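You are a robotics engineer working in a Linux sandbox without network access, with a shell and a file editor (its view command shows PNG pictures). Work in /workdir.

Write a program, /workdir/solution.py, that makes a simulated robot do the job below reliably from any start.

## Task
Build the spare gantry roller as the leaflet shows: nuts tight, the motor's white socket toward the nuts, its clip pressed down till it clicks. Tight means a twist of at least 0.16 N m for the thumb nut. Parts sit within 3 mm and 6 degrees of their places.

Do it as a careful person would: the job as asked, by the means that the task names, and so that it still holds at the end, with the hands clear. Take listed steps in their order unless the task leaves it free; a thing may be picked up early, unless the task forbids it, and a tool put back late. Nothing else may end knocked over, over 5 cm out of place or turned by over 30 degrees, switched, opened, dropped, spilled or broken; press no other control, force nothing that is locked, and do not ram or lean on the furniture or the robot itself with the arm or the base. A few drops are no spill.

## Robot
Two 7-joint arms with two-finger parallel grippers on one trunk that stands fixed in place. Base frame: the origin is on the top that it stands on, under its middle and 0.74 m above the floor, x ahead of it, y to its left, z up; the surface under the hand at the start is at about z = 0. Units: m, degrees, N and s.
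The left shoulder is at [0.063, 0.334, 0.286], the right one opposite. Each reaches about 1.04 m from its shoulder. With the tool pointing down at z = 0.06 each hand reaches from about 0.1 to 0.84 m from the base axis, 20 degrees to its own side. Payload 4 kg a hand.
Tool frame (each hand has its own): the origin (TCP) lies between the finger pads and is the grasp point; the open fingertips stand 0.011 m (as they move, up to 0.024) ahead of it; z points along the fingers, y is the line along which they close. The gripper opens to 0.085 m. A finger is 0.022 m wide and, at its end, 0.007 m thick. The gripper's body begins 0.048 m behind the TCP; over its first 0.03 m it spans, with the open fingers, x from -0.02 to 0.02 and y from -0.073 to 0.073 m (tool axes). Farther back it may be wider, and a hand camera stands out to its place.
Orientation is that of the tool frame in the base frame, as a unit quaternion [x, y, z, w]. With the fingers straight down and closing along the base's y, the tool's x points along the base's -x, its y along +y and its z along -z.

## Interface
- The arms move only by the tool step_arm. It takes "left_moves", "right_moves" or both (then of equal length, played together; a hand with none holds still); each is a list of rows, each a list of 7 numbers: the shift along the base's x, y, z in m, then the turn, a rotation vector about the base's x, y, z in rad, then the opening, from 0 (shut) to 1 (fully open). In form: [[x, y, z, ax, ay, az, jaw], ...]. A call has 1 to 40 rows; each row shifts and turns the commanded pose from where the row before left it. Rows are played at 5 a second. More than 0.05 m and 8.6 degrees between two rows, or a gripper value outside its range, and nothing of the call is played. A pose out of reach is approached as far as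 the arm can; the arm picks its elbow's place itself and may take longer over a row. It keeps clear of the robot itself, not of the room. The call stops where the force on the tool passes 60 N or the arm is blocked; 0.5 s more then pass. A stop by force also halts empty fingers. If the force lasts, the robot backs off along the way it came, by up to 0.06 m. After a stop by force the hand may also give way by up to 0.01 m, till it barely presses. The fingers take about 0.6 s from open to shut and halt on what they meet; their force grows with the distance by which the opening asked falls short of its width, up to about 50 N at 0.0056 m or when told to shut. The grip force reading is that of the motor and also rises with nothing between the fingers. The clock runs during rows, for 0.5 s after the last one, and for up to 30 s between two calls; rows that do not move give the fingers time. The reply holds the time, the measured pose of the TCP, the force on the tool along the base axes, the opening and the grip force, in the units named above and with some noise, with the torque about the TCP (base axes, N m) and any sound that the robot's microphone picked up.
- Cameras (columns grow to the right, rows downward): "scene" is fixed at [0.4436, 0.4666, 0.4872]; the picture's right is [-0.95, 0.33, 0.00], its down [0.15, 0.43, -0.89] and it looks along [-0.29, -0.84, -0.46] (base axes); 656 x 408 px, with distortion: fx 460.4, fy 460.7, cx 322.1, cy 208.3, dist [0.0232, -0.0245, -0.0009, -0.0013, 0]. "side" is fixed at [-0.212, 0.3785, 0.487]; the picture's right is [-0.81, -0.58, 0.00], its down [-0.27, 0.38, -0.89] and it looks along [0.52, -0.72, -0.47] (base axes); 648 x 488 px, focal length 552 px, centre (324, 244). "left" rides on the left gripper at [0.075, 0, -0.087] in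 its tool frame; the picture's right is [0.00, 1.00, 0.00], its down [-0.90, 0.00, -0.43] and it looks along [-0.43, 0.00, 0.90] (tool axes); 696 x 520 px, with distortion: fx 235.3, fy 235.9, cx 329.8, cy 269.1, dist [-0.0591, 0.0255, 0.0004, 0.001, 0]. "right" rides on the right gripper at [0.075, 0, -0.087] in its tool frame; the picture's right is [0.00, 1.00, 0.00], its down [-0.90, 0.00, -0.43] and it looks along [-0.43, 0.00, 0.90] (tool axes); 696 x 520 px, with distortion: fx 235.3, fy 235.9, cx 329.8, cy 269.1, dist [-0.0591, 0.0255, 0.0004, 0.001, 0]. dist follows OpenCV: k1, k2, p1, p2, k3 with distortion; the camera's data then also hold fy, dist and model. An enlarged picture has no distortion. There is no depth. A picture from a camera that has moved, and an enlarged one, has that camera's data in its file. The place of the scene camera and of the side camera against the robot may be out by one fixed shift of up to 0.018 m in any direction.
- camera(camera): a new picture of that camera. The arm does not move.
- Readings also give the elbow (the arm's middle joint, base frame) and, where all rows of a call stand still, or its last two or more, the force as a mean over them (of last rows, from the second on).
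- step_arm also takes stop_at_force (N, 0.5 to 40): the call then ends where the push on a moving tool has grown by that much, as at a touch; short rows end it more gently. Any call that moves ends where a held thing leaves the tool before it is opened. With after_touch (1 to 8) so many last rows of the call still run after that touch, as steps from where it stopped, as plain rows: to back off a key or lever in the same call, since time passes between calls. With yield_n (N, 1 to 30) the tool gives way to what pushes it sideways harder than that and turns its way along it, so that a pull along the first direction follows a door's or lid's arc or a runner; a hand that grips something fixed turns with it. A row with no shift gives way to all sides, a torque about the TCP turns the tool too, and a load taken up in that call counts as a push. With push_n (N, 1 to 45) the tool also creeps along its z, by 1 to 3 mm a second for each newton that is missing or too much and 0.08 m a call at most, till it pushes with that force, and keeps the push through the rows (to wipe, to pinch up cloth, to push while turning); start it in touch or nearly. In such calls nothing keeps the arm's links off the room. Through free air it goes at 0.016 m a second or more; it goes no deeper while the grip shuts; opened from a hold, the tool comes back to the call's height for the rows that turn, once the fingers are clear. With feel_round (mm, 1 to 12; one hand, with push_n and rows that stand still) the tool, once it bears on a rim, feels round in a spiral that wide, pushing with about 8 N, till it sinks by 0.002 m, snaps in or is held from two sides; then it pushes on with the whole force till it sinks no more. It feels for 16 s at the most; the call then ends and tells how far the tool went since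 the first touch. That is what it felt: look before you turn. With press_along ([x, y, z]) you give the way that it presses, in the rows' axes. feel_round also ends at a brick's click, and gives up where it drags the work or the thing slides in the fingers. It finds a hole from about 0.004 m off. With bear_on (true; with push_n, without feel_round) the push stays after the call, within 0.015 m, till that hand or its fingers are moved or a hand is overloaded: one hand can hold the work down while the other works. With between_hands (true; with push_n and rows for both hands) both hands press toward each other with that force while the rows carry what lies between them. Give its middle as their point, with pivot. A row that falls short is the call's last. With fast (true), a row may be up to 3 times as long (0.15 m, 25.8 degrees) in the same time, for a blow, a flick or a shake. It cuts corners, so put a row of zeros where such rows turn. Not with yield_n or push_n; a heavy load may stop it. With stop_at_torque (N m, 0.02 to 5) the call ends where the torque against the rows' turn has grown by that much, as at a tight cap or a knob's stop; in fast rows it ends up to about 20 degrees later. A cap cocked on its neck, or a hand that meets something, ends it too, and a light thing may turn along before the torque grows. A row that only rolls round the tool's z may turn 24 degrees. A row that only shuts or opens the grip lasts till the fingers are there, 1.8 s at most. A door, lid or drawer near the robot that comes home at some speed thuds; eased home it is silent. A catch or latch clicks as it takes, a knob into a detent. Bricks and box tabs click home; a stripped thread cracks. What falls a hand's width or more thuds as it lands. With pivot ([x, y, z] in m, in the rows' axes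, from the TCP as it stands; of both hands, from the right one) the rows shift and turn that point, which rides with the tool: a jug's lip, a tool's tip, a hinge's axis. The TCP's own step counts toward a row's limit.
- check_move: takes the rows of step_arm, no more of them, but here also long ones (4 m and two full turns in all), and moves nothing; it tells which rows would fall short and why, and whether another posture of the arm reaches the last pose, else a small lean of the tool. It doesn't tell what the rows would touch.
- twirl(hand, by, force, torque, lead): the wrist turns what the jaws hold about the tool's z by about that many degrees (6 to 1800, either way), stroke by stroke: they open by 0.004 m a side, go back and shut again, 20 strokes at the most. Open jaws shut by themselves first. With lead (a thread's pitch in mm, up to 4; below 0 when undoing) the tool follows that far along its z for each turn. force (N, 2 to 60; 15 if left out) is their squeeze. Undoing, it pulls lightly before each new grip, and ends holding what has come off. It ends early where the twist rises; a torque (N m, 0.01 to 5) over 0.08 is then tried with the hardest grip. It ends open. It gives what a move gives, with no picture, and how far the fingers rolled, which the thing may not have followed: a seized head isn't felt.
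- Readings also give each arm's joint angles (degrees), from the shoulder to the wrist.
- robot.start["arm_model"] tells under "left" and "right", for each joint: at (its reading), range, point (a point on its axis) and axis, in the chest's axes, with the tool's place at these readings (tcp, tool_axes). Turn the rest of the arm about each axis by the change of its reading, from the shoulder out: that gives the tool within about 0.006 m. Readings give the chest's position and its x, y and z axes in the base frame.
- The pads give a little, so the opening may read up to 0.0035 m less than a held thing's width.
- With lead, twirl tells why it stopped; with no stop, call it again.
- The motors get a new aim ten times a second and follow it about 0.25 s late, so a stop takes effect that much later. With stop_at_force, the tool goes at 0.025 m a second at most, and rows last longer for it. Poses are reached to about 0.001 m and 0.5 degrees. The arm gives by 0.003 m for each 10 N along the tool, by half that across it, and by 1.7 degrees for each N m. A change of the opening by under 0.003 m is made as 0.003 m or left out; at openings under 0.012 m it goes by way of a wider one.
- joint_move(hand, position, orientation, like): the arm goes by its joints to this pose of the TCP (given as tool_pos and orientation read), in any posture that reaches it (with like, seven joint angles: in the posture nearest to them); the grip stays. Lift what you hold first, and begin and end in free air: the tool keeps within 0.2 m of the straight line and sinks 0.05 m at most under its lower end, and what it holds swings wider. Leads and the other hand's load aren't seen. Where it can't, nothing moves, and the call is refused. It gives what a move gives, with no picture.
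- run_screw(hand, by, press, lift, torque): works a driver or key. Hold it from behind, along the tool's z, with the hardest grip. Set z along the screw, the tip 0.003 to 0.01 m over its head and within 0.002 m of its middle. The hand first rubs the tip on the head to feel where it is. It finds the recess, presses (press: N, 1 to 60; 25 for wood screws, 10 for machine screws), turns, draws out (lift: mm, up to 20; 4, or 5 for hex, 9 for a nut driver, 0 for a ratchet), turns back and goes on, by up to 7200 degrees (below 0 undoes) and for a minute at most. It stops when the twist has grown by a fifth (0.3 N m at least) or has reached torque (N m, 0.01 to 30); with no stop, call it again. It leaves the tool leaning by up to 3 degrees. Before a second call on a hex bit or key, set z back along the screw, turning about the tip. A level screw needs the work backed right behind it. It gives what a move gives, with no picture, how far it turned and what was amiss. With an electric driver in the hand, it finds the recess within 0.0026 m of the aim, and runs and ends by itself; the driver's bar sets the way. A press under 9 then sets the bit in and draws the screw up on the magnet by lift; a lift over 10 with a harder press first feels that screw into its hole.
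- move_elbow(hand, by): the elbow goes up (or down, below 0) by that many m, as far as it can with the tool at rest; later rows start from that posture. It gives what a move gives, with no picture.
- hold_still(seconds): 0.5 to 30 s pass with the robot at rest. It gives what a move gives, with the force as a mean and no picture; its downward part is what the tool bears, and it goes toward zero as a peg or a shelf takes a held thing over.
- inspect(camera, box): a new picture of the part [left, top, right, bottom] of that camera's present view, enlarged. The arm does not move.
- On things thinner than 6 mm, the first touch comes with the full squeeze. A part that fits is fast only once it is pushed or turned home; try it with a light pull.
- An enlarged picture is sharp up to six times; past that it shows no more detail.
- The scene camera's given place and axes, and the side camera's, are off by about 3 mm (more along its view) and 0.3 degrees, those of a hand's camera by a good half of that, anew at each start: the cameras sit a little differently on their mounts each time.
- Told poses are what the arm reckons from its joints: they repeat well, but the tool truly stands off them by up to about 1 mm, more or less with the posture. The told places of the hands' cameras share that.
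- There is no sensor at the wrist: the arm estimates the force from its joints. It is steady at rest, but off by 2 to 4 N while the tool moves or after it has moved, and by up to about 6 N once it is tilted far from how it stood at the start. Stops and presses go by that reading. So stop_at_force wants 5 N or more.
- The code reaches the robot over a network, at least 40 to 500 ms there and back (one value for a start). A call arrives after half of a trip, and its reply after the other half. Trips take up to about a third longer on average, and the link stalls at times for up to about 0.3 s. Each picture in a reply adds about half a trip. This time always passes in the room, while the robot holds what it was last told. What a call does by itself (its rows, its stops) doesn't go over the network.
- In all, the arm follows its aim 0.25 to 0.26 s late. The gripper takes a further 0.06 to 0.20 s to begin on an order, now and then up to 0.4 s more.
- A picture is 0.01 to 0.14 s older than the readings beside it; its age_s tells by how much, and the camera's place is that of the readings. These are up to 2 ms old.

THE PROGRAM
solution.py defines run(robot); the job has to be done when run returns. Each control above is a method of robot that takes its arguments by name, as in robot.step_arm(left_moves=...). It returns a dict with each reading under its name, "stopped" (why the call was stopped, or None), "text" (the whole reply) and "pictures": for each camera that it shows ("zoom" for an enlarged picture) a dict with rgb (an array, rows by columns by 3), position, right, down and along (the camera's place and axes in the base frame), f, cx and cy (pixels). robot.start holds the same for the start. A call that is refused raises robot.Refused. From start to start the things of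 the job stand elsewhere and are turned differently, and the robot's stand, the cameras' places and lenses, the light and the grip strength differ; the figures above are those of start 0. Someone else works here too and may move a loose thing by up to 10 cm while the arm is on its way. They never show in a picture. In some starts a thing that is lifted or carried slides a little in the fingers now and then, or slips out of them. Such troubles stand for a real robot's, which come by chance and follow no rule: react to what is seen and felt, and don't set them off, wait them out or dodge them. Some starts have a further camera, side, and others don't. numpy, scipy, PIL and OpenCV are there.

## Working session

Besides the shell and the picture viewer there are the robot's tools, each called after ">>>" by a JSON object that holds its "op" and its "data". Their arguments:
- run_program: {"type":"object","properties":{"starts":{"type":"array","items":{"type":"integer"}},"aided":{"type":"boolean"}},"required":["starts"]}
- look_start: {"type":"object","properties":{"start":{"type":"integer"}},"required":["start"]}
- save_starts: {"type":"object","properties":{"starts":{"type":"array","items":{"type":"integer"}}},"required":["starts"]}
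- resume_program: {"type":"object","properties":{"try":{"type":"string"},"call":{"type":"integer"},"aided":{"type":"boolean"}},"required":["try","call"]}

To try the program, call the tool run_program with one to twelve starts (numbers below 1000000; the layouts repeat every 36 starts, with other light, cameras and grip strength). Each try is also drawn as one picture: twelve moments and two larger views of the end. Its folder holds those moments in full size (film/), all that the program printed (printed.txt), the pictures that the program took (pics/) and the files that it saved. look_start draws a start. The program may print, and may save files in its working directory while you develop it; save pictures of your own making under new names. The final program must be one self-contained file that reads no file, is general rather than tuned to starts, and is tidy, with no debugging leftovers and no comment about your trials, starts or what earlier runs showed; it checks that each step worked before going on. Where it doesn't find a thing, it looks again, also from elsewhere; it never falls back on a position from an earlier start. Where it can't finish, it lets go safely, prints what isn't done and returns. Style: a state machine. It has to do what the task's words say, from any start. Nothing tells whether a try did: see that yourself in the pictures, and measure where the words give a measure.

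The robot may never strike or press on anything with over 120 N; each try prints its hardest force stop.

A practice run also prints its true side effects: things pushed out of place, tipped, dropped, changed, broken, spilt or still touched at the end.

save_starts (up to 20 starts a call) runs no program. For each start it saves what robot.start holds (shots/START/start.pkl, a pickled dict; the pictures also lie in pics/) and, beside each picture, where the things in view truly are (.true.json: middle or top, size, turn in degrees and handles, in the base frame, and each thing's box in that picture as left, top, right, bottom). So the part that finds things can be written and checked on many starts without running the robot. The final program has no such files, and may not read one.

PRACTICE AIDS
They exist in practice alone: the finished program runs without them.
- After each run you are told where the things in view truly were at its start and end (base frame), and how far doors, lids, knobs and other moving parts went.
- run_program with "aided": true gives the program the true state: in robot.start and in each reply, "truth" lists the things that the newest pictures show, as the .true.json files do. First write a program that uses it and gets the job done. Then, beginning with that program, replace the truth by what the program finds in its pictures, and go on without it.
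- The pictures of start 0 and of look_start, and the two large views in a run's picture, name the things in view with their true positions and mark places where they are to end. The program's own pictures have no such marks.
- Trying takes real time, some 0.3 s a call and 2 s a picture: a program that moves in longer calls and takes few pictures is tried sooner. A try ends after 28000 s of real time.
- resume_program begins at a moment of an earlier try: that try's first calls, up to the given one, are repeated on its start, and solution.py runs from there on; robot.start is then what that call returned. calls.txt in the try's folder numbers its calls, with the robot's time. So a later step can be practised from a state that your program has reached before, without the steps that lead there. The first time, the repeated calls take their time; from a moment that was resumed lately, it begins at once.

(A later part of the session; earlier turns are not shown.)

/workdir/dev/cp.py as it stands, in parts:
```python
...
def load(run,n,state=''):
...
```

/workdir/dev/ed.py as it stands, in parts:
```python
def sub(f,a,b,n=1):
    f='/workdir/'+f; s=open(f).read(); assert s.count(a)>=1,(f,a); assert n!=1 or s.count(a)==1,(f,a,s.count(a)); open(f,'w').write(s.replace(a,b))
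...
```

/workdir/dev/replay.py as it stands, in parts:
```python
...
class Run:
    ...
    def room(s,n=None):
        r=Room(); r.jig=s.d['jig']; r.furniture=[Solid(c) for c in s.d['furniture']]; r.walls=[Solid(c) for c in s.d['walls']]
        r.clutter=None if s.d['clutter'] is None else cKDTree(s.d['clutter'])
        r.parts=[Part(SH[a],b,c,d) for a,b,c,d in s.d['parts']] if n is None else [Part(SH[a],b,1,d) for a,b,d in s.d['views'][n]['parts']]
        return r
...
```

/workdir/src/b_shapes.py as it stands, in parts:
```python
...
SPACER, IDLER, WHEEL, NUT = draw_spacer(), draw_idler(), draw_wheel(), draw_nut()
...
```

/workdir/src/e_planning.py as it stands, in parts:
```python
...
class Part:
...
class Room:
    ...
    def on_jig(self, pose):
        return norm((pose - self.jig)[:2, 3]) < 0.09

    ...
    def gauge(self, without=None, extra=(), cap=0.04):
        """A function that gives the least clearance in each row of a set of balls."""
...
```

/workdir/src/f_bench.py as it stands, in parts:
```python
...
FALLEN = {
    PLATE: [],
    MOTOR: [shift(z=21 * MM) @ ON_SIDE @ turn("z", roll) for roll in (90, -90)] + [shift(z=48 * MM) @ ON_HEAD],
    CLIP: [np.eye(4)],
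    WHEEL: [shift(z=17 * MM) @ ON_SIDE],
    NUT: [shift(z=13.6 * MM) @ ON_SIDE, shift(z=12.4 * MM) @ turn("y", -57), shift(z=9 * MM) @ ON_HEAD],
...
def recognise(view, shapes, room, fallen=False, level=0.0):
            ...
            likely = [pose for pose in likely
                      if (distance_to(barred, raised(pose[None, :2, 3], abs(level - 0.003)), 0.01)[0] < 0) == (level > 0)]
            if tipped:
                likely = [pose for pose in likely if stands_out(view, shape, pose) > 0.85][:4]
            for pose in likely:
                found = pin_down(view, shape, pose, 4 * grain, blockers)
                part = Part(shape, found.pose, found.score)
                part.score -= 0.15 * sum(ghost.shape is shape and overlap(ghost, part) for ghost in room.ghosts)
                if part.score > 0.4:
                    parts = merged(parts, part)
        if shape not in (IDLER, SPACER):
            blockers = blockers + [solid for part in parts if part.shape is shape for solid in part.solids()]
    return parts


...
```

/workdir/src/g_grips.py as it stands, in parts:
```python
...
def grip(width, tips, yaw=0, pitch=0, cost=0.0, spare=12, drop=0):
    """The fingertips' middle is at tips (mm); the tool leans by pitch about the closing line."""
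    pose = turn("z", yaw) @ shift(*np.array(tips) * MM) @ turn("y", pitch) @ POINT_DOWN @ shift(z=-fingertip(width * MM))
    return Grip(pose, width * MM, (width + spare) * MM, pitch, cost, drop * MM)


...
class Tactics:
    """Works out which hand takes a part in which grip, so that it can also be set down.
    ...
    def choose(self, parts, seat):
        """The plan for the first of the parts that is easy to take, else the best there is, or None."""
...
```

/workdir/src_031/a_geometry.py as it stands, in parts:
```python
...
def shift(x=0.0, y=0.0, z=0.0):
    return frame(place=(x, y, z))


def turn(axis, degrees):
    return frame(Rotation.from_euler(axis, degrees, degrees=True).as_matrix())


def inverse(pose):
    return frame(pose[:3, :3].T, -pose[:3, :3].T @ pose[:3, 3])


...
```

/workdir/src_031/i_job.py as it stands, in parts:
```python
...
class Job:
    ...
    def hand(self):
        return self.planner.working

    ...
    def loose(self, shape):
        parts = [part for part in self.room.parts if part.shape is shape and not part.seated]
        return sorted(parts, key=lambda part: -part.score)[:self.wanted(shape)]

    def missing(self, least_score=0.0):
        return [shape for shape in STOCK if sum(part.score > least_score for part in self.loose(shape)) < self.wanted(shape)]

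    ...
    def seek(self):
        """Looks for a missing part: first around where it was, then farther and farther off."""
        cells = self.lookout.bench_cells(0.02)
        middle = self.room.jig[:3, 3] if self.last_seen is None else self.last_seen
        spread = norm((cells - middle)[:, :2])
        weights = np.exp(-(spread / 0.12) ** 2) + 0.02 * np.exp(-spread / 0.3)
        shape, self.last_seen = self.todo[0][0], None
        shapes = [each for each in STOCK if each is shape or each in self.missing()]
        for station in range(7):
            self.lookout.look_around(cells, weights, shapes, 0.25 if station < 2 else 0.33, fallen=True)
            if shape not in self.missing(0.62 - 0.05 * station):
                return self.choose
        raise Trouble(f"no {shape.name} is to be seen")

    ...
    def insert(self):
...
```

```bash
cd /workdir; cat src/g_grips.py; cat dev/ghosts.py; cat dev/cp.py; cat dev/drops.py dev/quick.py
```

```text
# ---------------------------------------------------------------- grips and the leaflet's steps

@dataclass(eq=False)
class Grip:
    pose: np.ndarray    # the tool in the part's frame
    width: float
    opening: float      # the gap on the way in and out
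    pitch: float
    cost: float
    drop: float         # how far over its seat a ring is let go, where the fingers reach below it


def grip(width, tips, yaw=0, pitch=0, cost=0.0, spare=12, drop=0):
    """The fingertips' middle is at tips (mm); the tool leans by pitch about the closing line."""
    pose = turn("z", yaw) @ shift(*np.array(tips) * MM) @ turn("y", pitch) @ POINT_DOWN @ shift(z=-fingertip(width * MM))
    return Grip(pose, width * MM, (width + spare) * MM, pitch, cost, drop * MM)


def leaning_grips(width, lowest, yaws=(0,), pitches=(0, 15, 30, 45), spare=12):
    """Grips that bring the fingers' lowest corner down to one height, close to the part's axis."""
    grips = []
    for yaw, pitch in itertools.product(yaws, sorted({*pitches, *(-pitch for pitch in pitches)})):
        sine, cosine = np.sin(pitch * DEG), np.cos(pitch * DEG)
        x = np.sign(pitch) * (np.interp(abs(pitch), (15, 45), (5, 1.5)) - 11 * abs(cosine))
        grips.append(grip(width, (x, 0, lowest + np.sign(cosine) * 11 * abs(sine)), yaw, pitch, spare=spare))
    return grips


def edge_grips(width, lowest, yaw=0):
    """Grips with the fingers' edges and little room to spare, for a part that lies close to something."""
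    return [grip(width, (x, 0, lowest), yaw, cost=12, spare=7) for x in (7, -7)]


def wall_grips(width, radius, lowest, yaws=(0,)):
    """Grips on the near half of a ring, leaning away from something tall that it has rolled up to."""
    return [grip(width, (side * max(11 * np.cos(pitch * DEG) + 3 - radius, -3), 0, lowest + 11 * np.sin(pitch * DEG)),
                 yaw, side * pitch, 20, spare=8) for yaw in yaws for pitch in (30, 48) for side in (1, -1)]


def laid_down(grips, z=0):
    """The grips from above for a part that lies on its side, about the point z on its axis."""
    return [replace(hold, pose=shift(z=z * MM) @ inverse(ON_SIDE) @ hold.pose, cost=hold.cost + 12) for hold in grips]


def lying_ring_grips(radius, half_height):
    """Grips at 45 degrees, to stand a ring up, and others that only get it out of a tight place."""
    x = min(radius - 9.3, 4)
    z = x - half_height + 0.5
    righting = [grip(2 * radius, (-side * x, 0, z), 0, side * 45, 10, drop=max(9.5 - half_height - z, 0)) for side in (1, -1)]
    by_rim = leaning_grips(2 * radius, -3, pitches=(0, 25)) + edge_grips(2 * radius, -3)
    by_faces = leaning_grips(2 * half_height + 2, -3, (90,), (0, 25)) + edge_grips(2 * half_height + 2, -3, 90)
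    return righting + laid_down(by_rim + by_faces + wall_grips(2 * half_height + 2, radius, max(1.7 - radius, -10), (90, 75, 105)))


GRIPS = {
    SPACER: leaning_grips(16, -3.3) + edge_grips(16, -3.3) + lying_ring_grips(8, 3.5),
    IDLER: leaning_grips(18, -4.5) + edge_grips(18, -4.5) + lying_ring_grips(9, 6),
    WHEEL: leaning_grips(34, -5.5) + edge_grips(34, -3) + lying_ring_grips(17, 7),
    NUT: [grip(28, (0, 0, 3))] + leaning_grips(28, -5, pitches=(15, 30, 45)) + edge_grips(28, 0)
    + [grip(28, (-side * 4.4, 0, 0), 0, side * pitch, 3) for side in (1, -1) for pitch in (45, 135)]
    + laid_down(leaning_grips(28, -3, pitches=(0, 25)), 3) + laid_down(wall_grips(18, 13, -10, (90,))) + [grip(17.4, (0, 0, -3), 0, 180, 12)],
    PLATE: leaning_grips(8, 2, (0, 180), spare=16),
    MOTOR: [grip(42, (0, 0, 21 if abs(pitch) < 90 else 27), yaw, pitch, spare=20)
            for yaw in (0, 180) for pitch in range(-135, 136, 15)]
    + [grip(42, (np.sign(pitch) * 10, 0, 20), yaw, pitch, 5, 24) for yaw in (90, 270) for pitch in (45, -45)],
    CLIP: [grip(49.3, (0, 0, 38), 0, 0, 8, 14)] + laid_down(leaning_grips(4, -3, (90, 270), spare=16), CLIP_TOP - 2)
    + [grip(49.3, (-side * depth, 0, z), 0, side * pitch, 8 * (side > 0), 14) for side in (1, -1)
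       for pitch, depth, z in ((45, 0, 38), (65, 3, 36), (90, 6, 36), (115, 3, 40), (135, 0, 44))],
}

DRAG_STANCES = (    # costs and poses of the shut fingertips on a ring's top: flat, on a short edge or on a long one
    [(0.5 * np.hypot(x, y), shift(x * MM, y * MM)) for x in (0, 9, -9) for y in (0, 5, -5)]
    + [(0.2 * lean + 4 + abs(y) / 2, shift(x * MM, y * MM) @ turn("y", -lean) @ shift(-0.011))
       for lean, x in ((25, 4), (25, -4), (45, 0)) for y in (0, 5, -5)]
    + [(12 + y, shift(y=side * y * MM) @ turn("x", side * 45) @ shift(y=-side * 0.007)) for side in (1, -1) for y in (0, 5)])


def seats(places, height):
    return [shift(x * MM, y * MM, height * MM) for x, y in places]


STEPS = [
    (IDLER, seats(PINS, 37)),
    (SPACER, seats(BOLTS, 21)),
    (WHEEL, seats(BOLTS, 33)),
    (SPACER, seats(BOLTS, 45)),
    (PLATE, seats([(0, 0)], PLATE_TOP)),
    (NUT, seats(BOLTS, PLATE_TOP + 9)),
    (MOTOR, seats([(SEAT_X, 0)], PLATE_TOP)),
    (CLIP, seats([(SEAT_X, 0)], PLATE_TOP)),
]


def twins(shape, pose):
    """The poses in which the part looks and works just the same."""
    if shape in ROUND and is_upright(pose):
        return [pose @ turn("z", yaw) for yaw in range(0, 360, 15)]
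    turned = [pose, pose @ turn("z", 180)] if shape in (*ROUND, CLIP) else [pose]
    return turned + [twin @ ON_HEAD for twin in turned if shape in (WHEEL, IDLER, SPACER)]


def lowest_point(shape, pose):
    return min(solid.corners[:, 2].min() for solid in shape.placed(pose))


def lean_of(tool):
    return np.arccos(np.clip(-tool[2, 2], -1, 1)) / DEG


@dataclass
class Plan:
    part: Part
    hand: Hand
    grip: Grip
    pick: Reach
    place: Reach
    cost: float
    to_seat: bool


class Tactics:
    """Works out which hand takes a part in which grip, so that it can also be set down.

    One of these serves for one decision, since it remembers what it has worked out.
    """

    def __init__(self, planner, hand_costs):
        self.room, self.planner, self.hand_costs = planner.room, planner, hand_costs
        self.known_tools, self.known_reaches = {}, {}

    def shunned(self, tool):
        return sum(15 for failed in self.room.tried if (abs(step_between(failed, tool)) < leeway(15, 15, 12, 25)).all())

    def tools(self, part, pose, hold, rise, slanting):
        """(cost, tool, hover) for each way that the fingers can get at the part in this pose."""
        clearance = self.room.gauge(part)
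        balls = np.vstack([gripper(round(gap / MM))[1][::2] for gap in (hold.opening, hold.width)] + [WRIST_BALLS])
        found = []
        for tool in (twin @ hold.pose for twin in twins(part.shape, pose)):
            if lean_of(tool) < STEEPEST:
                hovers = [(0, shift(z=rise) @ tool)] + [(2, tool @ shift(z=-rise))] * bool(slanting and lean_of(tool) > 8)
                cost, hover = min(((extra + self.planner.hand_cost(clearance, tool, hover, balls), hover)
                                   for extra, hover in hovers), key=lambda option: option[0])
                found.append((cost + self.shunned(tool), tool, hover))
        return [option for option in found if np.isfinite(option[0])]

    def reaches(self, hand, part, pose, hold, picking):
        """The ways in which a hand can take the part from a pose, or bring it there."""
        on_jig = self.room.on_jig(pose)
        key = (part, pose.tobytes(), hold, picking)
        if key not in self.known_tools:
            top = max([BOLT_TIP * MM] + [solid.corners[:, 2].max() for solid in self.room.seated_things()])
            if on_jig and not picking:
                pose = shift(z=hold.drop) @ pose
            rise = top + 0.02 - lowest_point(part.shape, pose) if on_jig else 0.075
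            self.known_tools[key] = self.tools(part, pose, hold, rise, not on_jig)
        if (hand, key) not in self.known_reaches:
            found = [self.planner.reach(hand, self.room.gauge(part), tool, hover, cost) for cost, tool, hover in self.known_tools[key]]
            self.known_reaches[hand, key] = [reach for reach in found if reach]
            if part.shape is NUT and on_jig:
                for reach in self.known_reaches[hand, key]:
                    reach.cost += max(abs(reach.joints[6]) - 50, 0) / 6
        return self.known_reaches[hand, key]

    def transfer(self, part, start, goal, grips, to_seat):
        """The cheapest plan that takes the part from start (None: it is in the hand) to goal, or None."""
        ranked = []
        for hold in grips:
            leans = [min(lean_of(twin @ hold.pose) for twin in twins(part.shape, pose)) for pose in (start, goal) if pose is not None]
            if max(leans) < STEEPEST:
                ranked += [(hold.cost + 0.15 * sum(leans) + cost, hand, hold) for hand, cost in self.hand_costs.items()]
        best, bound = None, np.inf
        for base, hand, hold in sorted(ranked, key=lambda option: option[0]):
            if base > bound:
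                break
            picks = [Reach(hand.pose, hand.pose, hand.joints, 0)] if start is None else self.reaches(hand, part, start, hold, True)
            for pick, place in itertools.product(picks, self.reaches(hand, part, goal, hold, False) if picks else ()):
                moving = 0.6 * travel_time(hand.joints, pick.joints) + 0.6 * travel_time(pick.joints, place.joints)
                cost = base + pick.cost + place.cost + moving
                if best is None or cost < best.cost:
                    best, bound = Plan(part, hand, hold, pick, place, cost, to_seat), cost - min(place.cost, 10) - 3
        return best

    def direct(self, part, start, seat):
        """A nut goes to its bolt only in the upright grip, in which it can be turned."""
        return self.transfer(part, start, seat, GRIPS[part.shape][:1 if part.shape is NUT else None], True)

    def free_spots(self, part):
        """A few bare places on the bench that both arms reach with ease, near the jig and near the part."""
        cells = carry(self.room.jig, grid((-0.12, -0.4), (0.18, 0.45), 0.02)).reshape(-1, 3)
        free = self.room.gauge(part, cap=0.1)(cells[:, None] + (0, 0, 0.008), np.zeros(1))
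        costs = norm(cells - part.pose[:3, 3]) + norm(cells - self.room.jig[:3, 3]) - 12 * free
        for hand in self.planner.hands:
            costs += 6 * np.maximum(0, abs(norm((cells - hand.arm.shoulder)[:, :2]) - 0.47) - 0.19)
        costs[free < norm(part.shape.rims[:, :2]).max() + 0.01] = np.inf
        spots = []
        while len(spots) < 3 and np.isfinite(costs.min()):
            spots.append(cells[costs.argmin()])
            costs[norm(cells - spots[-1]) < 0.12] = np.inf
        return spots

    def detour(self, part, start, seat, grips):
        """A plan that puts the part down where it is easier to take to its seat, or None."""
        shape, stations = part.shape, []
        up = part.pose[2, :3]
        rests = RESTS[shape] + [rest for rest in FALLEN[shape] if up[2] < -0.5 < rest[2, 2] or up @ rest[2, :3] > 0.9]
        for spot, rest in itertools.product(self.free_spots(part), rests):
            for yaw in headings(shape, rest, 45):
                pose = shift(*spot) @ turn("z", yaw) @ rest
                onward = self.direct(part, pose, seat)
                uncertain = (80 if rest[2, 2] > part.pose[2, 2] + 0.5 else 120) + self.planner.dice.uniform(0, 20)
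                stations.append((onward.cost if onward else uncertain, pose))
        plans = []
        for cost, pose in sorted(stations, key=lambda station: station[0]):
            plan = self.transfer(part, start, pose, grips, False)
            if plan:
                plan.cost += cost + 15
                plans.append(plan)
            if len(plans) == 4:
                break
        return min(plans, key=lambda plan: plan.cost, default=None)

    def drag(self, part):
        """A plan to pull the part into the open with the shut fingertips on its top, or None."""
        clearance, balls = self.room.gauge(part), gripper(0)[1]
        body = outline_balls(part.shape, shift(z=0.002) @ part.pose)[:, :3]
        top = max(part.solids(), key=lambda solid: solid.corners[:, 2].max().round(3))
        touch = shift(*top.middle[:2], top.corners[:, 2].max() + 0.001)
        around = raised(top.middle[:2] + circle(top.radius + 0.012, count=16), body[:, 2].min() + 0.002)
        ways = [way for way in raised(circle(0.035, count=16), 0)
                if clearance(body + np.linspace(0.15, 1, 6)[:, None, None] * way, np.zeros(1)).min() > -1.5 * MM]
        ways.sort(key=lambda way: -np.minimum(clearance((around + way)[:, None], np.zeros(1)), 0.003).sum())
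        options = []
        for yaw, (cost, stance) in itertools.product(range(0, 360, 30), DRAG_STANCES):
            tool = touch @ turn("z", yaw) @ POINT_DOWN @ stance @ shift(z=-fingertip(0))
            cost += self.planner.hand_cost(clearance, tool, shift(z=0.075) @ tool, balls) + self.shunned(tool)
            options += [(cost + extra, hand, tool) for hand, extra in self.hand_costs.items() if np.isfinite(cost)]
        for cost, hand, tool in sorted(options, key=lambda option: option[0])[:60]:
            way = next((way for way in ways if np.isfinite(self.planner.hand_cost(clearance, tool, shift(*way) @ tool, balls))), None)
            pick = None if way is None else self.planner.reach(hand, clearance, tool, shift(z=0.075) @ tool, cost)
            if pick:
                hold = Grip(inverse(part.pose) @ tool, 0, 0, 0, 0, 0)
                return Plan(part, hand, hold, pick, replace(pick, tool=shift(*way) @ tool), pick.cost + 160, False)
        return None

    def choose(self, parts, seat):
        """The plan for the first of the parts that is easy to take, else the best there is, or None."""
        plans = []
        for part in parts:
            plans += filter(None, [self.direct(part, part.pose, seat)])
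            if plans and plans[-1].cost - plans[-1].place.cost < 12:
                break
        if min((plan.cost for plan in plans), default=np.inf) > 55:
            plans += filter(None, (self.detour(part, part.pose, seat, GRIPS[part.shape]) for part in parts[:3]))
        if min((plan.cost for plan in plans), default=np.inf) > 170:
            plans += filter(None, (self.drag(part) for part in parts[:3] if part.shape in ROUND))
        return min(plans, key=lambda plan: plan.cost, default=None)
"""crops of weak or odd sightings in the seek pictures"""
from around import *
import re
if __name__=='__main__':
    rows=[];seen=set()
    for run in sys.argv[1:]:
        d=glob.glob('/workdir/runs/'+run)[0]; n=0; start=0
        for l in open(d+'/log.txt'):
            if l.startswith('#'): n=int(l.split()[0][1:])
            if l.startswith('== seek'): start=n
            if l.startswith('parts') and start:
                for p in l[6:].strip().split('; '):
                    m=re.match(r'(\w+) (-?\d+),(-?\d+),(-?\d+)/(\d+) ([\d.]+)',p); P=tuple(int(m[i]) for i in (2,3,4))
                    key=(run,m[1],P[0]//15,P[1]//15)
                    if key not in seen and (int(m[5])>30 or P[2]>14) and m[1] in ('spacer','idler','wheel','nut'):
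                        seen.add(key); c=crops(run,P,start,1,.03)
                        if c: rows.append((cv2.resize(c[0][0],(200,200)),'%s %s%d %s'%(c[0][1].replace(' ',''),m[1][0],P[2],m[6][1:])))
    print(len(rows)); sheet([a for a,_ in rows[:63]],'/workdir/view/a.png',9,w=200,labels=[b for _,b in rows[:63]])
"""loads a checkpoint offline"""
import sys,glob,types
sys.path.insert(0,'/workdir/dev')
from lib import *
import lib
def load(run,n,state=''):
    src=open('/workdir/dev/hooks.py').read()
    g=lib.__dict__
    exec(src[src.index('def _named'):src.index('def _save')].replace("and v.__module__ == Job.__module__","and v.__module__ == Job.__module__"),g)
    import pickle,io,zlib
    named=g['_named']()
    robot=types.SimpleNamespace(start={},Refused=Exception)
    class U(pickle.Unpickler):
        def persistent_load(s,k): return {'robot':robot,'none':None,'dict':{}}[k[0]] if len(k)==1 else named[k]
    f=sorted(glob.glob(f'/workdir/runs/{run}*/cp_{n}_{state}*.z'))[0]
    job,state,n=U(io.BytesIO(zlib.decompress(open(f,'rb').read()))).load()
    job.room.__dict__.setdefault('tried',[])
    return job
# practice only: lets parts fall on purpose to exercise the recovery
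import os as _os
_R = np.random.default_rng(int(_tm.time() * 1000) % 100000 + _os.getpid())
_DROPPED = set()
_bring = Job.bring
def bring(self):
    key, shape = len(self.todo), self.plan.part.shape
    if key in _DROPPED or not self.plan.to_seat: return _bring(self)
    _DROPPED.add(key)
    if _R.random() > {IDLER: .5, SPACER: .5, WHEEL: .5, NUT: .6}.get(shape, .5): return _bring(self)
    hand = self.hand; over = _R.random() < .25
    if over: _bring(self)
    a = _R.uniform(0, 2 * np.pi); d = np.array([np.cos(a), np.sin(a), 0])
    goal = nudged(hand.order, np.r_[d * _R.uniform(0.02, 0.05) + (0, 0, 0.01), _R.normal(size=3) * (.25, .25, 0) * (shape in ROUND or .5)])
    c, r = hand.arm.balls(hand.arm.solve(hand.joints[None], shift(*0.03 * d) @ goal)[0], gripper(50)[1])
    if self.room.gauge(self.plan.part)(c, r)[0] < 0.012: goal, d = hand.order, 0 * d
    hand.move((goal, 0.02))
    hand.jaws(hand.gap + 0.008)
    hand.play(hand.rows(hand.order, shift(*0.03 * d) @ hand.order, 0.008) + hand.still(2))
    hand.set_gap(0)
    say('DROP', shape.name, 'over' if over else '', xyy(hand.pose @ self.in_hand))
    raise Trouble("dropped on purpose")
Job.bring = bring
# only the third nut is run down
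_run_down = Job.run_down
def run_down(self):
    if self.wanted(NUT) > 1:
        self.withdraw(self.plan.place, 0.02)
        part = self.plan.part; part.pose, part.seated = shift(z=0.0065) @ self.seat, True
        self.todo.pop(0); self.setbacks, self.unfinished = 0, None
        return self.choose
    return _run_down(self)
Job.run_down = run_down
```

```bash
cd /workdir; cat > /tmp/e.py <<'E'
import sys; sys.path.insert(0,'/workdir/dev')
from ed import *
sub(F,"if part.score > 0.4:","if part.score > (0.5 if tipped or level else 0.4):")
sub(I,"""            if shape not in self.missing(0.62 - 0.05 * station):
                return self.choose
""","""            if shape not in self.missing(0.62 - 0.04 * station):
                self.room.parts = [part for part in self.room.parts
                                   if part.seated or not self.room.on_jig(part.pose) or part in self.loose(part.shape)]
                return self.choose
""")
E
python /tmp/e.py; cat dev/ed.py; ls runs/032_start116*/ | grep cp_ | tail -12; ls runs/032_start123*/ | grep cp_ | tail -12; grep -n "nut" runs/032_start116*/printed.txt | tail -20;  grep -n "nut" runs/032_start123*/printed.txt | tail
```

```text
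def sub(f,a,b,n=1):
    f='/workdir/'+f; s=open(f).read(); assert s.count(a)>=1,(f,a); assert n!=1 or s.count(a)==1,(f,a,s.count(a)); open(f,'w').write(s.replace(a,b))
def between(f,a,b,new):
    f='/workdir/'+f; s=open(f).read(); assert s.count(a)==1,(f,a,s.count(a)); i=s.index(a); j=s.index(b,i+1) if b else len(s); open(f,'w').write(s[:i]+new+s[j:])
A,B,C,D,E,F,G,H,I=['src/'+n+'.py' for n in 'a_geometry b_shapes c_vision d_arms e_planning f_bench g_grips h_lookout i_job'.split()]
cp_574_aim.z
cp_578_choose.z
cp_584_aim.z
cp_588_choose.z
cp_594_aim.z
cp_62_choose.z
cp_69_aim.z
cp_75_choose.z
cp_84_recover.z
cp_93_choose.z
cp_93_recover.z
cp_93_seek.z
cp_655_aim.z
cp_659_choose.z
cp_65_choose.z
cp_665_aim.z
cp_669_choose.z
cp_675_aim.z
cp_68_choose.z
cp_74_aim.z
cp_78_choose.z
cp_86_aim.z
cp_92_choose.z
cp_98_aim.z
9:approach: the nut is not where it was
10:Not done: nut, motor, clip
16:Not done: nut, motor, clip
```

```bash
cd /workdir; cat src/e_planning.py; cat dev/hooks.py
```

```text
# ---------------------------------------------------------------- the room and the ways through it

MAST = [prism(circle(53, count=12), 0, 42), prism(circle(47, count=12), 42, 88), box(-112, 73, -28, 28, 85, 115),
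        Solid(np.vstack([raised(rectangle(-10, 28, -16, 16), 110), raised(rectangle(-230, -180, -16, 16), 900)]) * MM)]
SHOULDER = Solid(np.vstack([raised(circle(radius, count=12), z) for radius, z in ((58, 235), (64, 241), (64, 332), (58, 338))]) * MM)
ARM_BASES = [solid.moved(shift(0.06, y)) for y in (0.33, -0.33)
             for solid in (prism(circle(47, count=12), 0, 235), SHOULDER, box(-58, -30, -25, 25, 0, 100))]
NEXT_WORKPLACE = box(170, 600, 560, 1300, 0, 300)
STEEPEST = 52    # degrees that the tool may lean from upright
SWEEP = 125      # degrees that it may roll to either side while it turns a nut


@dataclass(eq=False)
class Part:
    shape: Shape
    pose: np.ndarray
    score: float = 1.0
    seated: bool = False

    def solids(self):
        return self.shape.placed(self.pose)


class Room:
    """What the arms must keep clear of."""

    def __init__(self):
        self.jig = None
        self.furniture, self.walls, self.parts = [], [], []
        self.ghosts = []    # sightings that came to nothing
        self.tried = []     # poses of the tool that have not led on with the present part
        self.clutter = None

    def tall_things(self):
        return MAST + ARM_BASES + self.furniture

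    def seated_things(self):
        return [solid for part in self.parts if part.seated for solid in part.solids()]

    def small_things(self, without=None):
        solids = [] if self.jig is None else JIG.placed(self.jig)
        return solids + [solid for part in self.parts if part is not without for solid in part.solids()]

    def on_jig(self, pose):
        return norm((pose - self.jig)[:2, 3]) < 0.09

    def trim_clutter(self, part):
        """The map errs on the safe side; where a part is seen to lie, the ground is no higher than its foot."""
        if self.clutter is not None:
            points, foot = self.clutter.data, min(solid.corners[:, 2].min() for solid in part.solids())
            points = points[(norm((points - part.pose[:3, 3])[:, :2]) > 0.035) | (points[:, 2] < foot - 0.003)]
            self.clutter = cKDTree(points) if len(points) else None

    def gauge(self, without=None, extra=(), cap=0.04):
        """A function that gives the least clearance in each row of a set of balls."""
        tall, small = self.tall_things() + self.walls + list(extra), self.small_things(without)

        def clearance(centres, radii):
            points, sizes = centres.reshape(-1, 3), np.broadcast_to(radii, centres.shape[:-1]).ravel()
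            free = distance_to(tall, points, cap + radii.max()) - sizes - np.where(sizes > 0, 0.003, 0.001)
            low = np.flatnonzero(points[:, 2] - sizes < 0.125 + cap)
            if len(low):
                reach = cap + sizes[low].max()
                near = distance_to(small, points[low], reach)
                if self.clutter is not None:
                    near = np.minimum(near, self.clutter.query(points[low], distance_upper_bound=reach)[0] - 0.002)
                free[low] = np.minimum(free[low], near - sizes[low])
            return np.minimum(free, cap).reshape(centres.shape[:-1]).min(-1)

        return clearance


@dataclass
class Reach:
    """A way to bring the tool to a pose: by the joints to the hover, then straight on."""
    tool: np.ndarray
    hover: np.ndarray
    joints: np.ndarray
    cost: float


def travel_time(start, end):
    return abs(np.asarray(end) - start).max(-1) / 20 + abs(np.asarray(end) - start).sum(-1) / 200


def outline_balls(shape, pose):
    points = np.vstack([shape.rims[::3, :3], *(solid.corners[::2] for solid in shape.solids)])
    return raised(carry(pose, points), 0)


class Planner:
    """Chooses postures and routes, and keeps the idle arm out of the way. Costs are in seconds."""

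    def __init__(self, room, hands):
        self.room, self.hands = room, hands
        self.dice = np.random.default_rng(0)
        self.working = hands[1]

    def other(self, hand):
        return next(other for other in self.hands if other is not hand)

    def change_cost(self, hand):
        return 6 * (hand is not self.working) + 10 * (not hand.calibrated)

    def hand_cost(self, clearance, tool, hover, balls):
        """The cost of the tool's straight way from the hover; infinite where it would touch."""
        way = hover[:3, 3] - tool[:3, 3]
        centres = carry(tool, balls[:, :3])
        if (centres[:, 2] - balls[:, 3] * 1.1).min() < 0.5 * MM:
            return np.inf
        free = clearance(centres + np.array([0, 0.15, 0.35, 0.65, 1])[:, None, None] * way, balls[:, 3]).min()
        return np.inf if free < 0.7 * MM else 6 * max(0.0, 1 - free / 0.012) + 25 * max(0.0, 1 - free / 0.004) ** 2

    def reach(self, hand, clearance, tool, hover, cost=0.0):
        """The arm's best posture for a straight way between hover and tool, or None."""
        arm = hand.arm
        low, swivel = arm.postures(tool)
        if not len(low):
            return None
        high, reached = arm.solve(low, hover)
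        slack = np.minimum(arm.slack(low), arm.slack(high))
        free = clearance(*arm.balls(np.vstack([low, high]), WRIST_BALLS[3:7])).reshape(2, -1).min(0)
        costs = swivel / 25 + np.maximum(0, 14 - slack) ** 2 / 12 + 12 * (1 - free / 0.04) ** 2
        costs[~reached | (slack < 1.5) | (free < 0.002)] = np.inf
        best = (costs + 0.3 * travel_time(hand.joints, high)).argmin()
        return Reach(tool, hover, high[best], cost + costs[best]) if np.isfinite(costs[best]) else None

    def quickest(self, options, rise=0.0, tries=12):
        """Of (cost, hand, tool) options, the best hand and reach; the tool comes down by rise from a free place."""
        clearance, balls, found = self.room.gauge(), gripper(85)[1], []
        for cost, hand, tool in sorted(options, key=lambda option: option[0]):
            hover = shift(z=rise) @ tool
            if clearance(carry(hover, balls[None, :, :3]), balls[:, 3])[0] > 0.02:
                reach = self.reach(hand, clearance, tool, hover, cost + self.dice.uniform(0, 1))
                if reach:
                    found.append((reach.cost + travel_time(hand.joints, reach.joints), hand, reach))
            if len(found) == tries:
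                break
        if not found:
            raise Trouble("no arm can get there")
        return min(found, key=lambda option: option[0])[1:]

    def roll_range(self, hand, nut, tool, gap):
        """How far the open hand may roll back and onward from the tool's pose, in degrees."""
        arm, idle = hand.arm, self.other(hand)
        clearance = self.room.gauge(nut, idle.arm.solids(idle.joints))
        middle = arm.rolled(hand.joints, tool, np.linspace(spin_to(tool, hand.pose), 0, 15))[-1]
        ends = []
        for rolls in (np.arange(0, -SWEEP - 1, -5), np.arange(0, SWEEP + 1, 5)):
            postures = arm.rolled(middle, tool, rolls)
            free = ((arm.slack(postures, (8, 8, 8, 0, 8, 4, 8)) > 0) & (clearance(*arm.balls(postures, WRIST_BALLS)) > 0.008)
                    & (clearance(*arm.balls(postures, gripper(round(gap / MM))[1])) > 0.7 * MM))
            ends.append(rolls[1:][np.logical_and.accumulate(free[1:])].tolist())
        return min(ends[0], default=0), max(ends[1], default=0)

    def passable(self, hand, clearance, balls, start, end):
        """Whether the joints' straight way is one the robot takes, and clear of everything."""
        places = hand.arm.chain(np.linspace(start, end, 12))[0][:, 7]
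        line = unit(places[-1] - places[0])
        along = np.clip((places - places[0]) @ line, 0, norm(places[-1] - places[0]))
        if norm(places - places[0] - np.outer(along, line)).max() > 0.18:
            return False
        if places[:, 2].min() < places[[0, -1], 2].min() - 0.04:
            return False
        count = int(max(norm(np.diff(places, axis=0)).sum() / 0.012, abs(end - start).max() / 6)) + 3
        centres, radii = hand.arm.balls(np.linspace(start, end, count), balls)
        free = np.minimum(clearance(centres, radii), (centres[..., 2] - radii).min(1))
        steps = np.arange(count)
        wanted = np.minimum(free[0] + 0.002 * steps, free[-1] + 0.002 * steps[::-1]) - 0.002
        return bool((free >= np.minimum(wanted, 0.012)).all())

    def route(self, hand, goal, clearance, balls, roundabout=False):
        """Postures that lead from the present one to the goal, or None."""
        arm, start = hand.arm, hand.joints

        def passable(a, b):
            return self.passable(hand, clearance, balls, a, b)

        def lifted(joints, rise):
            above, reached = arm.solve(joints[None], shift(z=rise) @ arm.tool_pose(joints))
            return [above[0]] if reached[0] and arm.slack(above[0]) > 2 else []

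        if not roundabout and passable(start, goal):
            return [goal]
        outward, inward = [[start]], [[goal]]
        for rise in (0.04, 0.1, 0.18):
            outward += [[start, via] for via in lifted(start, rise) if passable(start, via)]
            inward += [[via, goal] for via in lifted(goal, rise) if passable(via, goal)]
            for out, back in sorted(itertools.product(outward, inward), key=lambda pair: len(pair[0] + pair[1])):
                if not roundabout and len(out + back) > 2 and passable(out[-1], back[0]):
                    return out[1:] + back
        scatter = self.dice.normal(size=(800, 7)) * self.dice.uniform(5, 35, (800, 1))
        vias = start + self.dice.uniform(0.1, 0.9, (800, 1)) * (goal - start) + scatter
        vias = vias[arm.slack(vias) > 4]
        vias = vias[(arm.chain(vias)[0][:, 7, 2] > 0.15) & (clearance(*arm.balls(vias, balls[::4])) > 0.025)]
        for via in vias[np.argsort(travel_time(start, vias) + travel_time(goal, vias) + self.dice.uniform(0, 2, len(vias)))][:80]:
            outward.sort(key=lambda out: len(out) + travel_time(out[-1], via))
            inward.sort(key=lambda back: len(back) + travel_time(back[0], via))
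            out = next((out + [via] for out in outward[:4] if passable(out[-1], via)), None)
            back = next(([via] + back for back in inward[:4] if passable(via, back[0])), None)
            if out and back:
                return out[1:] + back[1:]
            outward += filter(None, [out])
            inward += filter(None, [back])
        return None

    def stride(self, hand, joints, pose=None, splits=3):
        """One move by the joints; where the robot refuses it, the same way in two halves."""
        try:
            hand.swing(hand.arm.tool_pose(joints) if pose is None else pose, joints)
        except Refusal:
            if not splits:
                raise
            self.stride(hand, (hand.joints + joints) / 2, None, splits - 1)
            self.stride(hand, joints, pose, splits - 1)

    def follow(self, hand, route, last_pose=None):
        for joints in route[:-1]:
            self.stride(hand, joints)
        self.stride(hand, route[-1], last_pose)

    def make_way(self, idle, busy, postures, margin):
        """Parks the idle arm where the busy one, in all those postures, stays a margin off."""
        centres, radii = busy.arm.balls(postures, gripper(85)[1][::12])
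        swept = cKDTree(centres.reshape(-1, 3))
        balls = gripper(85)[1]

        def room_left(joints):
            own, sizes = idle.arm.balls(joints, balls[::12])
            return (swept.query(own[:, 1:])[0] - sizes[1:]).min(1) - radii.max()

        if room_left(idle.joints)[0] > margin:
            return
        spread = self.dice.uniform(0.3, 1.3, (1500, 1)) * (45, 35, 20, 30, 15, 20, 0)
        spots = idle.joints + self.dice.normal(size=(1500, 7)) * spread
        places = idle.arm.chain(spots)[0]
        spots = spots[(idle.arm.slack(spots) > 12) & (places[:, 3:, 2].min(1) > 0.3) & (places[:, 3:, 0].min(1) > -0.1)]
        spots = spots[self.room.gauge(cap=0.06)(*idle.arm.balls(spots, balls[::12])) > 0.04]
        costs = travel_time(idle.joints, spots) - 60 * np.minimum(room_left(spots), margin + 0.12)
        clearance = self.room.gauge(extra=busy.arm.solids(busy.joints))
        for spot in spots[np.argsort(costs)][:8]:
            route = self.route(idle, spot, clearance, balls)
            if route:
                self.follow(idle, route)
                return

    def back_away(self, hand, clearance, balls):
        """A short straight move into the freest space above the hand."""
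        arm, start, ways = hand.arm, hand.joints, 0.07 * STAR[STAR[:, 2] > 0.1]
        ends = np.vstack([arm.solve(start[None], shift(*way) @ hand.order)[0] for way in ways])
        free = np.array([clearance(*arm.balls(start + share * (ends - start), balls)) for share in (0.15, 0.4, 0.7, 1)])
        merit = np.where((free.min(0) > 0) & (arm.slack(ends) > 2), free.sum(0) + 0.1 * ways[:, 2], -1)
        if merit.max() > 0:
            hand.move((shift(*ways[merit.argmax()]) @ hand.order, 0.02))

    def travel(self, hand, reach, load=None, in_hand=None, later=()):
        """Brings the hand to the reach's hover; load is the part that it holds, at in_hand."""
        balls = gripper(round(hand.gap / MM))[1]
        if load is not None:
            balls = np.vstack([balls, outline_balls(load.shape, in_hand)])
        idle = self.other(hand)
        low = hand.arm.solve(reach.joints[None], reach.tool)[0]
        stops = [hand.joints, reach.joints, low[0], *later]
        postures = np.vstack([np.linspace(a, b, 8) for a, b in zip(stops, stops[1:])])
        for attempt in range(3):
            with contextlib.suppress(Refusal):
                self.make_way(idle, hand, postures, (0.02, 0.07, 0.12)[attempt])
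            clearance = self.room.gauge(load, idle.arm.solids(idle.joints))
            route = self.route(hand, reach.joints, clearance, balls, roundabout=attempt == 2)
            with contextlib.suppress(Refusal):
                if route:
                    return self.follow(hand, route, reach.hover)
            if hand.pose[2, 3] < 0.25:
                self.back_away(hand, clearance, balls)
        raise Trouble(f"no clear route for the {hand.name} arm")


# DEV HOOKS
import pickle as _pk, time as _tm, traceback as _tb
np.set_printoptions(precision=4, suppress=True, linewidth=200)
_LOG = []; _T0 = _tm.time()
def say(*a):
    if not _LOG: _LOG.append(open('log.txt', 'w'))
    print(*a, file=_LOG[0], flush=True)
def xyy(T): return (T[:3,3]*1000).round(1).tolist()+[round(float(np.degrees(np.arctan2(T[1,0],T[0,0]))),1),round(float(np.degrees(np.arccos(np.clip(T[2,2],-1,1)))),1)]
_N = [0, None]
_call = Link.call
def call(self, control, **k):
    cpu = _tm.process_time() - (_N[1] or _tm.process_time())
    try: r = _call(self, control, **k)
    except Trouble as e:
        say('REFUSED', e, k.get('position'), np.round(k.get('like', 0))); _N[1] = _tm.process_time(); raise
    _N[0] += 1; R = self.readings
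    h = k.get('hand') or k.get('camera') or ('left' if 'left_moves' in k else 'right' if 'right_moves' in k else None)
    line = '#%d t%.1f r%.0f cpu%.1f %s %s' % (_N[0], R['time_s'], _tm.time() - _T0, cpu, control, h or '')
    if control not in ('camera', 'inspect', 'hold_still'):
        rows = k.get(h + '_moves')
        line += ' ' + str({a: b for a, b in k.items() if a not in ('hand', 'position', 'orientation', 'like', h + '_moves')} or '')
        if rows: line += ' %drows d%s jaw%.1f' % (len(rows), (np.array(rows)[:, :3].sum(0) * 1000).round(1), rows[-1][6] * 85.3)
        line += ' -> %s F%s gap%.1f gf%.0f q%s' % ((np.array(R[h + '_tool_pos']) * 1000).round(1), R[h + '_force'], R[h + '_finger_gap'] * 1000, R[h + '_grasp_force'], np.round(R[h + '_joint angles']).astype(int))
        if 'like' in k: line += ' off%.0f' % abs(np.array(k['like']) - R[h + '_joint angles']).max()
    extra = [l for l in r['text'].split('\n') if l.strip() and not l.startswith(('time_s', 'left_', 'right_', 'chest', 'stopped')) and (control == 'twirl' or 'joints allow' not in l)]
    if control not in ('camera', 'inspect'): line += ' | ' + ' / '.join(extra) if extra else ''
    if control == 'step_arm' and (r.get('stopped') or 23 < rows[-1][6] * 85.3 < 26 or 27 < R[h + '_finger_gap'] * 1e3 < 29): line += ' T%s' % R[h + '_wrist_torque']
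    if r.get('stopped'): line += ' STOP:' + (str(r['stopped'])[:19] + ' touch' if 'as much as was asked' in r['stopped'] and control == 'step_arm' else str(r['stopped']))
    say(line); _N[1] = _tm.process_time()
    return r
Link.call = call
_V = {}
_pic = Hand.picture
def picture(self, window=None, blockers=()):
    v = _pic(self, window, blockers); v.number = _N[0]
    _V[v.number] = dict(hand=self.name, camera=self.camera, pose=v.pose, bench=v.bench, tool=self.pose, gap=self.gap, blockers=[b.corners for b in blockers],
                        joints=self.joints, zoom=window is not None, parts=[(p.shape.name, p.pose, p.seated) for p in _JOB[0].room.parts], jig=_JOB[0].room.jig)
    return v
Hand.picture = picture
_FITS = []
_fit = fit
def fit(views, shape, guess, slack, reaches, blockers=()):
    f = _fit(views, shape, guess, slack, reaches, blockers)
    _FITS.append(([getattr(v, 'number', 0) for v in views], shape.name, guess, f.pose, f.support, f.colour, f.seen))
    return f
_JOB = []
_init = Job.__init__
def init(self, robot):
    _JOB.append(self); _init(self, robot)
Job.__init__ = init
_CHECKPOINTS = ('choose', 'aim', 'tighten', 'press', 'seek', 'recover')
def _named():
    d = {('shape', x.name): x for x in (JIG, BOARD, BASE, LEAFLET, *STOCK)}
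    d.update({('grip', sh.name, i): g for sh in GRIPS for i, g in enumerate(GRIPS[sh])})
    d.update({('class', k): v for k, v in globals().items() if isinstance(v, type) and v.__module__ == Job.__module__})
    return d
def _save(job, state):
    import io, zlib
    ids = {id(v): k for k, v in _named().items()}; ids[id(job.link.robot)] = ('robot',)
    ids.update({id(h.first_view.rgb): ('none',) for h in job.hands}); ids.update({id(h.first_view.tones): ('dict',) for h in job.hands})
    if 'pictures' in job.link.readings: ids[id(job.link.readings['pictures'])] = ('dict',)
    class P(_pk.Pickler):
        def persistent_id(self, o): return ids.get(id(o))
        def reducer_override(self, o):
            if type(o).__name__ == 'method': return (str, (o.__name__,))
            return NotImplemented
    b = io.BytesIO()
    try: P(b).dump((job, state, _N[0]))
    except Exception as e: say('no checkpoint', e); return
    open('cp_%d_%s.z' % (_N[0], state), 'wb').write(zlib.compress(b.getvalue()))
def _load(blob, robot):
    import io, zlib
    named = _named()
    class U(_pk.Unpickler):
        def persistent_load(self, k): return {'robot': robot, 'none': None, 'dict': {}}[k[0]] if len(k) == 1 else named[k]
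    job, state, n = U(io.BytesIO(zlib.decompress(blob))).load()
    _JOB.append(job); _N[0] = n
    job.room.__dict__.setdefault('tried', [])
    for h in job.hands: h.first_view.tones = {}
    job.link.readings.update(robot.start)
    if isinstance(getattr(job, 'unfinished', None), str): job.unfinished = getattr(job, job.unfinished)
    return job, state
_U = [1e3, 1e3, 1e3, 57.3, 57.3, 57.3]
def _d(a, b): return (step_between(a, b) * _U).round(1)
def _f(f): return 'sup%.2f col%.2f seen%.2f' % (f.support, f.colour, f.seen)
def _wrap(cls, name):
    f = getattr(cls, name)
    def g(self, *a, **k):
        if cls is Job:
            say('==', name)
            if name in _CHECKPOINTS: _save(self, name)
        before = a[1].pose if name == 'locate' else None
        try: r = f(self, *a, **k)
        except Trouble as e:
            if cls is Job: say('TROUBLE in', name, ':', e)
            raise
        if name == 'calibrate': say('mount', _d(np.eye(4), inverse(CAMERA) @ a[0].camera), 'jig', xyy(self.room.jig))
        if name in ('choose', 'recover') and self.plan and r in (self.approach, self.bring):
            p = self.plan; say('plan', p.part.shape.name, xyy(p.part.pose), p.hand.name, 'pitch', p.grip.pitch, 'cost %.1f pick %.1f place %.1f' % (p.cost, p.pick.cost, p.place.cost), p.pick.joints.round(), p.place.joints.round(), '' if p.to_seat else 'ASIDE %s' % xyy(p.place.tool @ inverse(p.grip.pose)))
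        if name == 'locate': say('locate', a[1].shape.name, xyy(r.pose), _d(before, r.pose), _f(r))
        if name == 'in_fingers': say('held', a[1].name, _d(a[2], r.pose), _f(r))
 
        if name == 'jig_from': say('seat', _d(self.room.jig, r), 'sup%.2f seen%.2f' % (_FITS[-1][4], _FITS[-1][6]))
        if name == 'shows_seated':
            b = _FITS[-1]; say('on_seat', a[1].shape.name, r, _d(a[2], b[3]), np.round(b[4:], 2))
        if name in ('run_down', 'tighten', 'start_nut'): say('turned %.0f real %.0f' % (self.turned, _tm.time() - _T0), xyy(self.hand.order))
        if name == 'insert': say('inserted', _d(self.goal @ inverse(self.in_hand), self.hand.pose), 'entry %.1f' % (self.entry() * 1e3))
        if name in ('survey', 'seek'):
            say('parts', '; '.join('%s %d,%d,%d/%d %.2f' % (p.shape.name, *xyy(p.pose)[:3], xyy(p.pose)[4], p.score) for p in self.room.parts if not p.seated))
        return r
    g.__name__ = name
    setattr(cls, name, g)
for _n in 'orient survey seek choose approach drag pick bring aim insert start_nut run_down tighten revisit release press verify recover finish give_up'.split():
    if hasattr(Job, _n): _wrap(Job, _n)
for _n in 'calibrate locate in_fingers jig_from shows_seated'.split(): _wrap(Lookout, _n)
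_run = run
def run(robot):
    try: _run(robot)
    except Exception:
        say(_tb.format_exc()); print('CRASH', _tb.format_exc()[-150:])
    finally:
        j = _JOB[0]
        import resource; say('MAXRSS', resource.getrusage(resource.RUSAGE_SELF).ru_maxrss // 1024)
        _pk.dump(dict(views=_V, fits=_FITS, jig=j.room.jig, furniture=[s.corners for s in j.room.furniture], walls=[s.corners for s in j.room.walls],
                      clutter=None if j.room.clutter is None else j.room.clutter.data, parts=[(p.shape.name, p.pose, p.score, p.seated) for p in j.room.parts]), open('dump.pkl', 'wb'))
```

```bash
cd /workdir/dev; cat > /tmp/t.py <<'E'
import sys,time; sys.path.insert(0,'/workdir/dev')
from cp import *
def xyy(T): return (T[:3,3]*1000).round(1).tolist()+[round(float(np.degrees(np.arccos(np.clip(T[2,2],-1,1)))),1)]
job=load('032_start116',451)
room=job.room
print([(p.shape.name,xyy(p.pose),round(p.score,2)) for p in room.parts if not p.seated], job.todo[0][0].name)
rng=np.random.default_rng(0)
room.tried.clear()
for ri,rest in enumerate(FALLEN[NUT]):
  for k in range(3):
    nut=Part(NUT,None)
    room.parts=[p for p in room.parts if p.seated or p.shape is not NUT]
    while True:
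        pose=room.jig@shift(rng.uniform(-.15,.15),rng.uniform(-.3,.3))@turn('z',rng.uniform(0,360))@rest
        if room.gauge(cap=.1)(pose[None,None,:3,3],np.zeros(1))[0]>0.045: break
    nut.pose=pose; room.parts.append(nut)
    print('rest',ri,xyy(pose))
    for step in range(4):
        t=time.time()
        plan=Tactics(job.planner,{h:0 for h in job.hands}).choose([nut],job.seat)
        if plan is None: print('   none');break
        new=plan.place.tool@inverse(plan.grip.pose)
        print('   ',plan.hand.name,'pitch',plan.grip.pitch,'w %.0f'%(plan.grip.width*1e3),'cost %.0f'%plan.cost,plan.to_seat,xyy(new),'%.0fs'%(time.time()-t))
        if plan.to_seat: break
        nut.pose=new
E
python /tmp/t.py
```

```text
[('clip', [380.9, -280.7, 10.5, 89.5], np.float64(0.66)), ('motor', [183.9, -522.7, 26.5, 0.7], np.float64(0.68)), ('nut', [330.6, -170.5, 13.6, 90.0], np.float64(0.86))] nut
rest 0 [84.8, 156.9, 13.6, 90.0]
    right pitch -45 w 28 cost 54 False [169.9, 149.1, 9.0, 0.0] 3s
    right pitch 0 w 28 cost 5 True [178.8, -30.9, 67.1, 0.0] 0s
rest 0 [262.0, 107.0, 13.6, 90.0]
    right pitch 0 w 28 cost 152 False [289.8, 169.4, 13.6, 90.0] 1s
    left pitch -45 w 28 cost 49 False [169.9, 149.1, 9.0, 0.0] 2s
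    right pitch 0 w 28 cost 5 True [178.8, -30.9, 67.1, 0.0] 0s
rest 0 [360.4, 159.1, 13.6, 90.0]
    right pitch -45 w 28 cost 43 False [169.9, 149.1, 9.0, 0.0] 3s
    right pitch 0 w 28 cost 5 True [178.8, -30.9, 67.1, 0.0] 0s
rest 1 [132.5, 186.9, 12.4, 57.0]
    right pitch 30 w 28 cost 34 False [289.8, 169.4, 9.0, 0.0] 6s
    right pitch 0 w 28 cost 5 True [178.8, -30.9, 67.1, 0.0] 1s
rest 1 [225.5, 202.9, 12.4, 57.0]
    right pitch -45 w 28 cost 40 False [169.9, 149.1, 9.0, 0.0] 4s
    right pitch 0 w 28 cost 5 True [178.8, -30.9, 67.1, 0.0] 1s
rest 1 [347.8, -194.2, 12.4, 57.0]
    left pitch 45 w 28 cost 35 False [289.8, 169.4, 9.0, 0.0] 5s
    right pitch 0 w 28 cost 5 True [178.8, -30.9, 67.1, 0.0] 1s
rest 2 [105.0, 168.5, 9.0, 180.0]
    right pitch 135 w 28 cost 122 False [289.8, 169.4, 13.6, 90.0] 2s
    left pitch 45 w 28 cost 47 False [289.8, 169.4, 9.0, 0.0] 3s
    right pitch 0 w 28 cost 5 True [178.8, -30.9, 67.1, 0.0] 1s
rest 2 [151.6, 195.0, 9.0, 180.0]
    right pitch 135 w 28 cost 122 False [169.9, 149.1, 13.6, 90.0] 2s
    right pitch 45 w 28 cost 44 False [289.8, 169.4, 9.0, 0.0] 3s
    right pitch 0 w 28 cost 5 True [178.8, -30.9, 67.1, 0.0] 1s
rest 2 [139.5, 234.3, 9.0, 180.0]
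    right pitch 135 w 28 cost 123 False [389.6, 249.7, 13.6, 90.0] 2s
    left pitch 0 w 28 cost 150 False [369.7, 209.6, 13.6, 90.0] 2s
    left pitch 45 w 28 cost 51 False [249.9, 149.3, 9.0, 0.0] 3s
    right pitch 0 w 28 cost 5 True [178.8, -30.9, 67.1, 0.0] 1s
```

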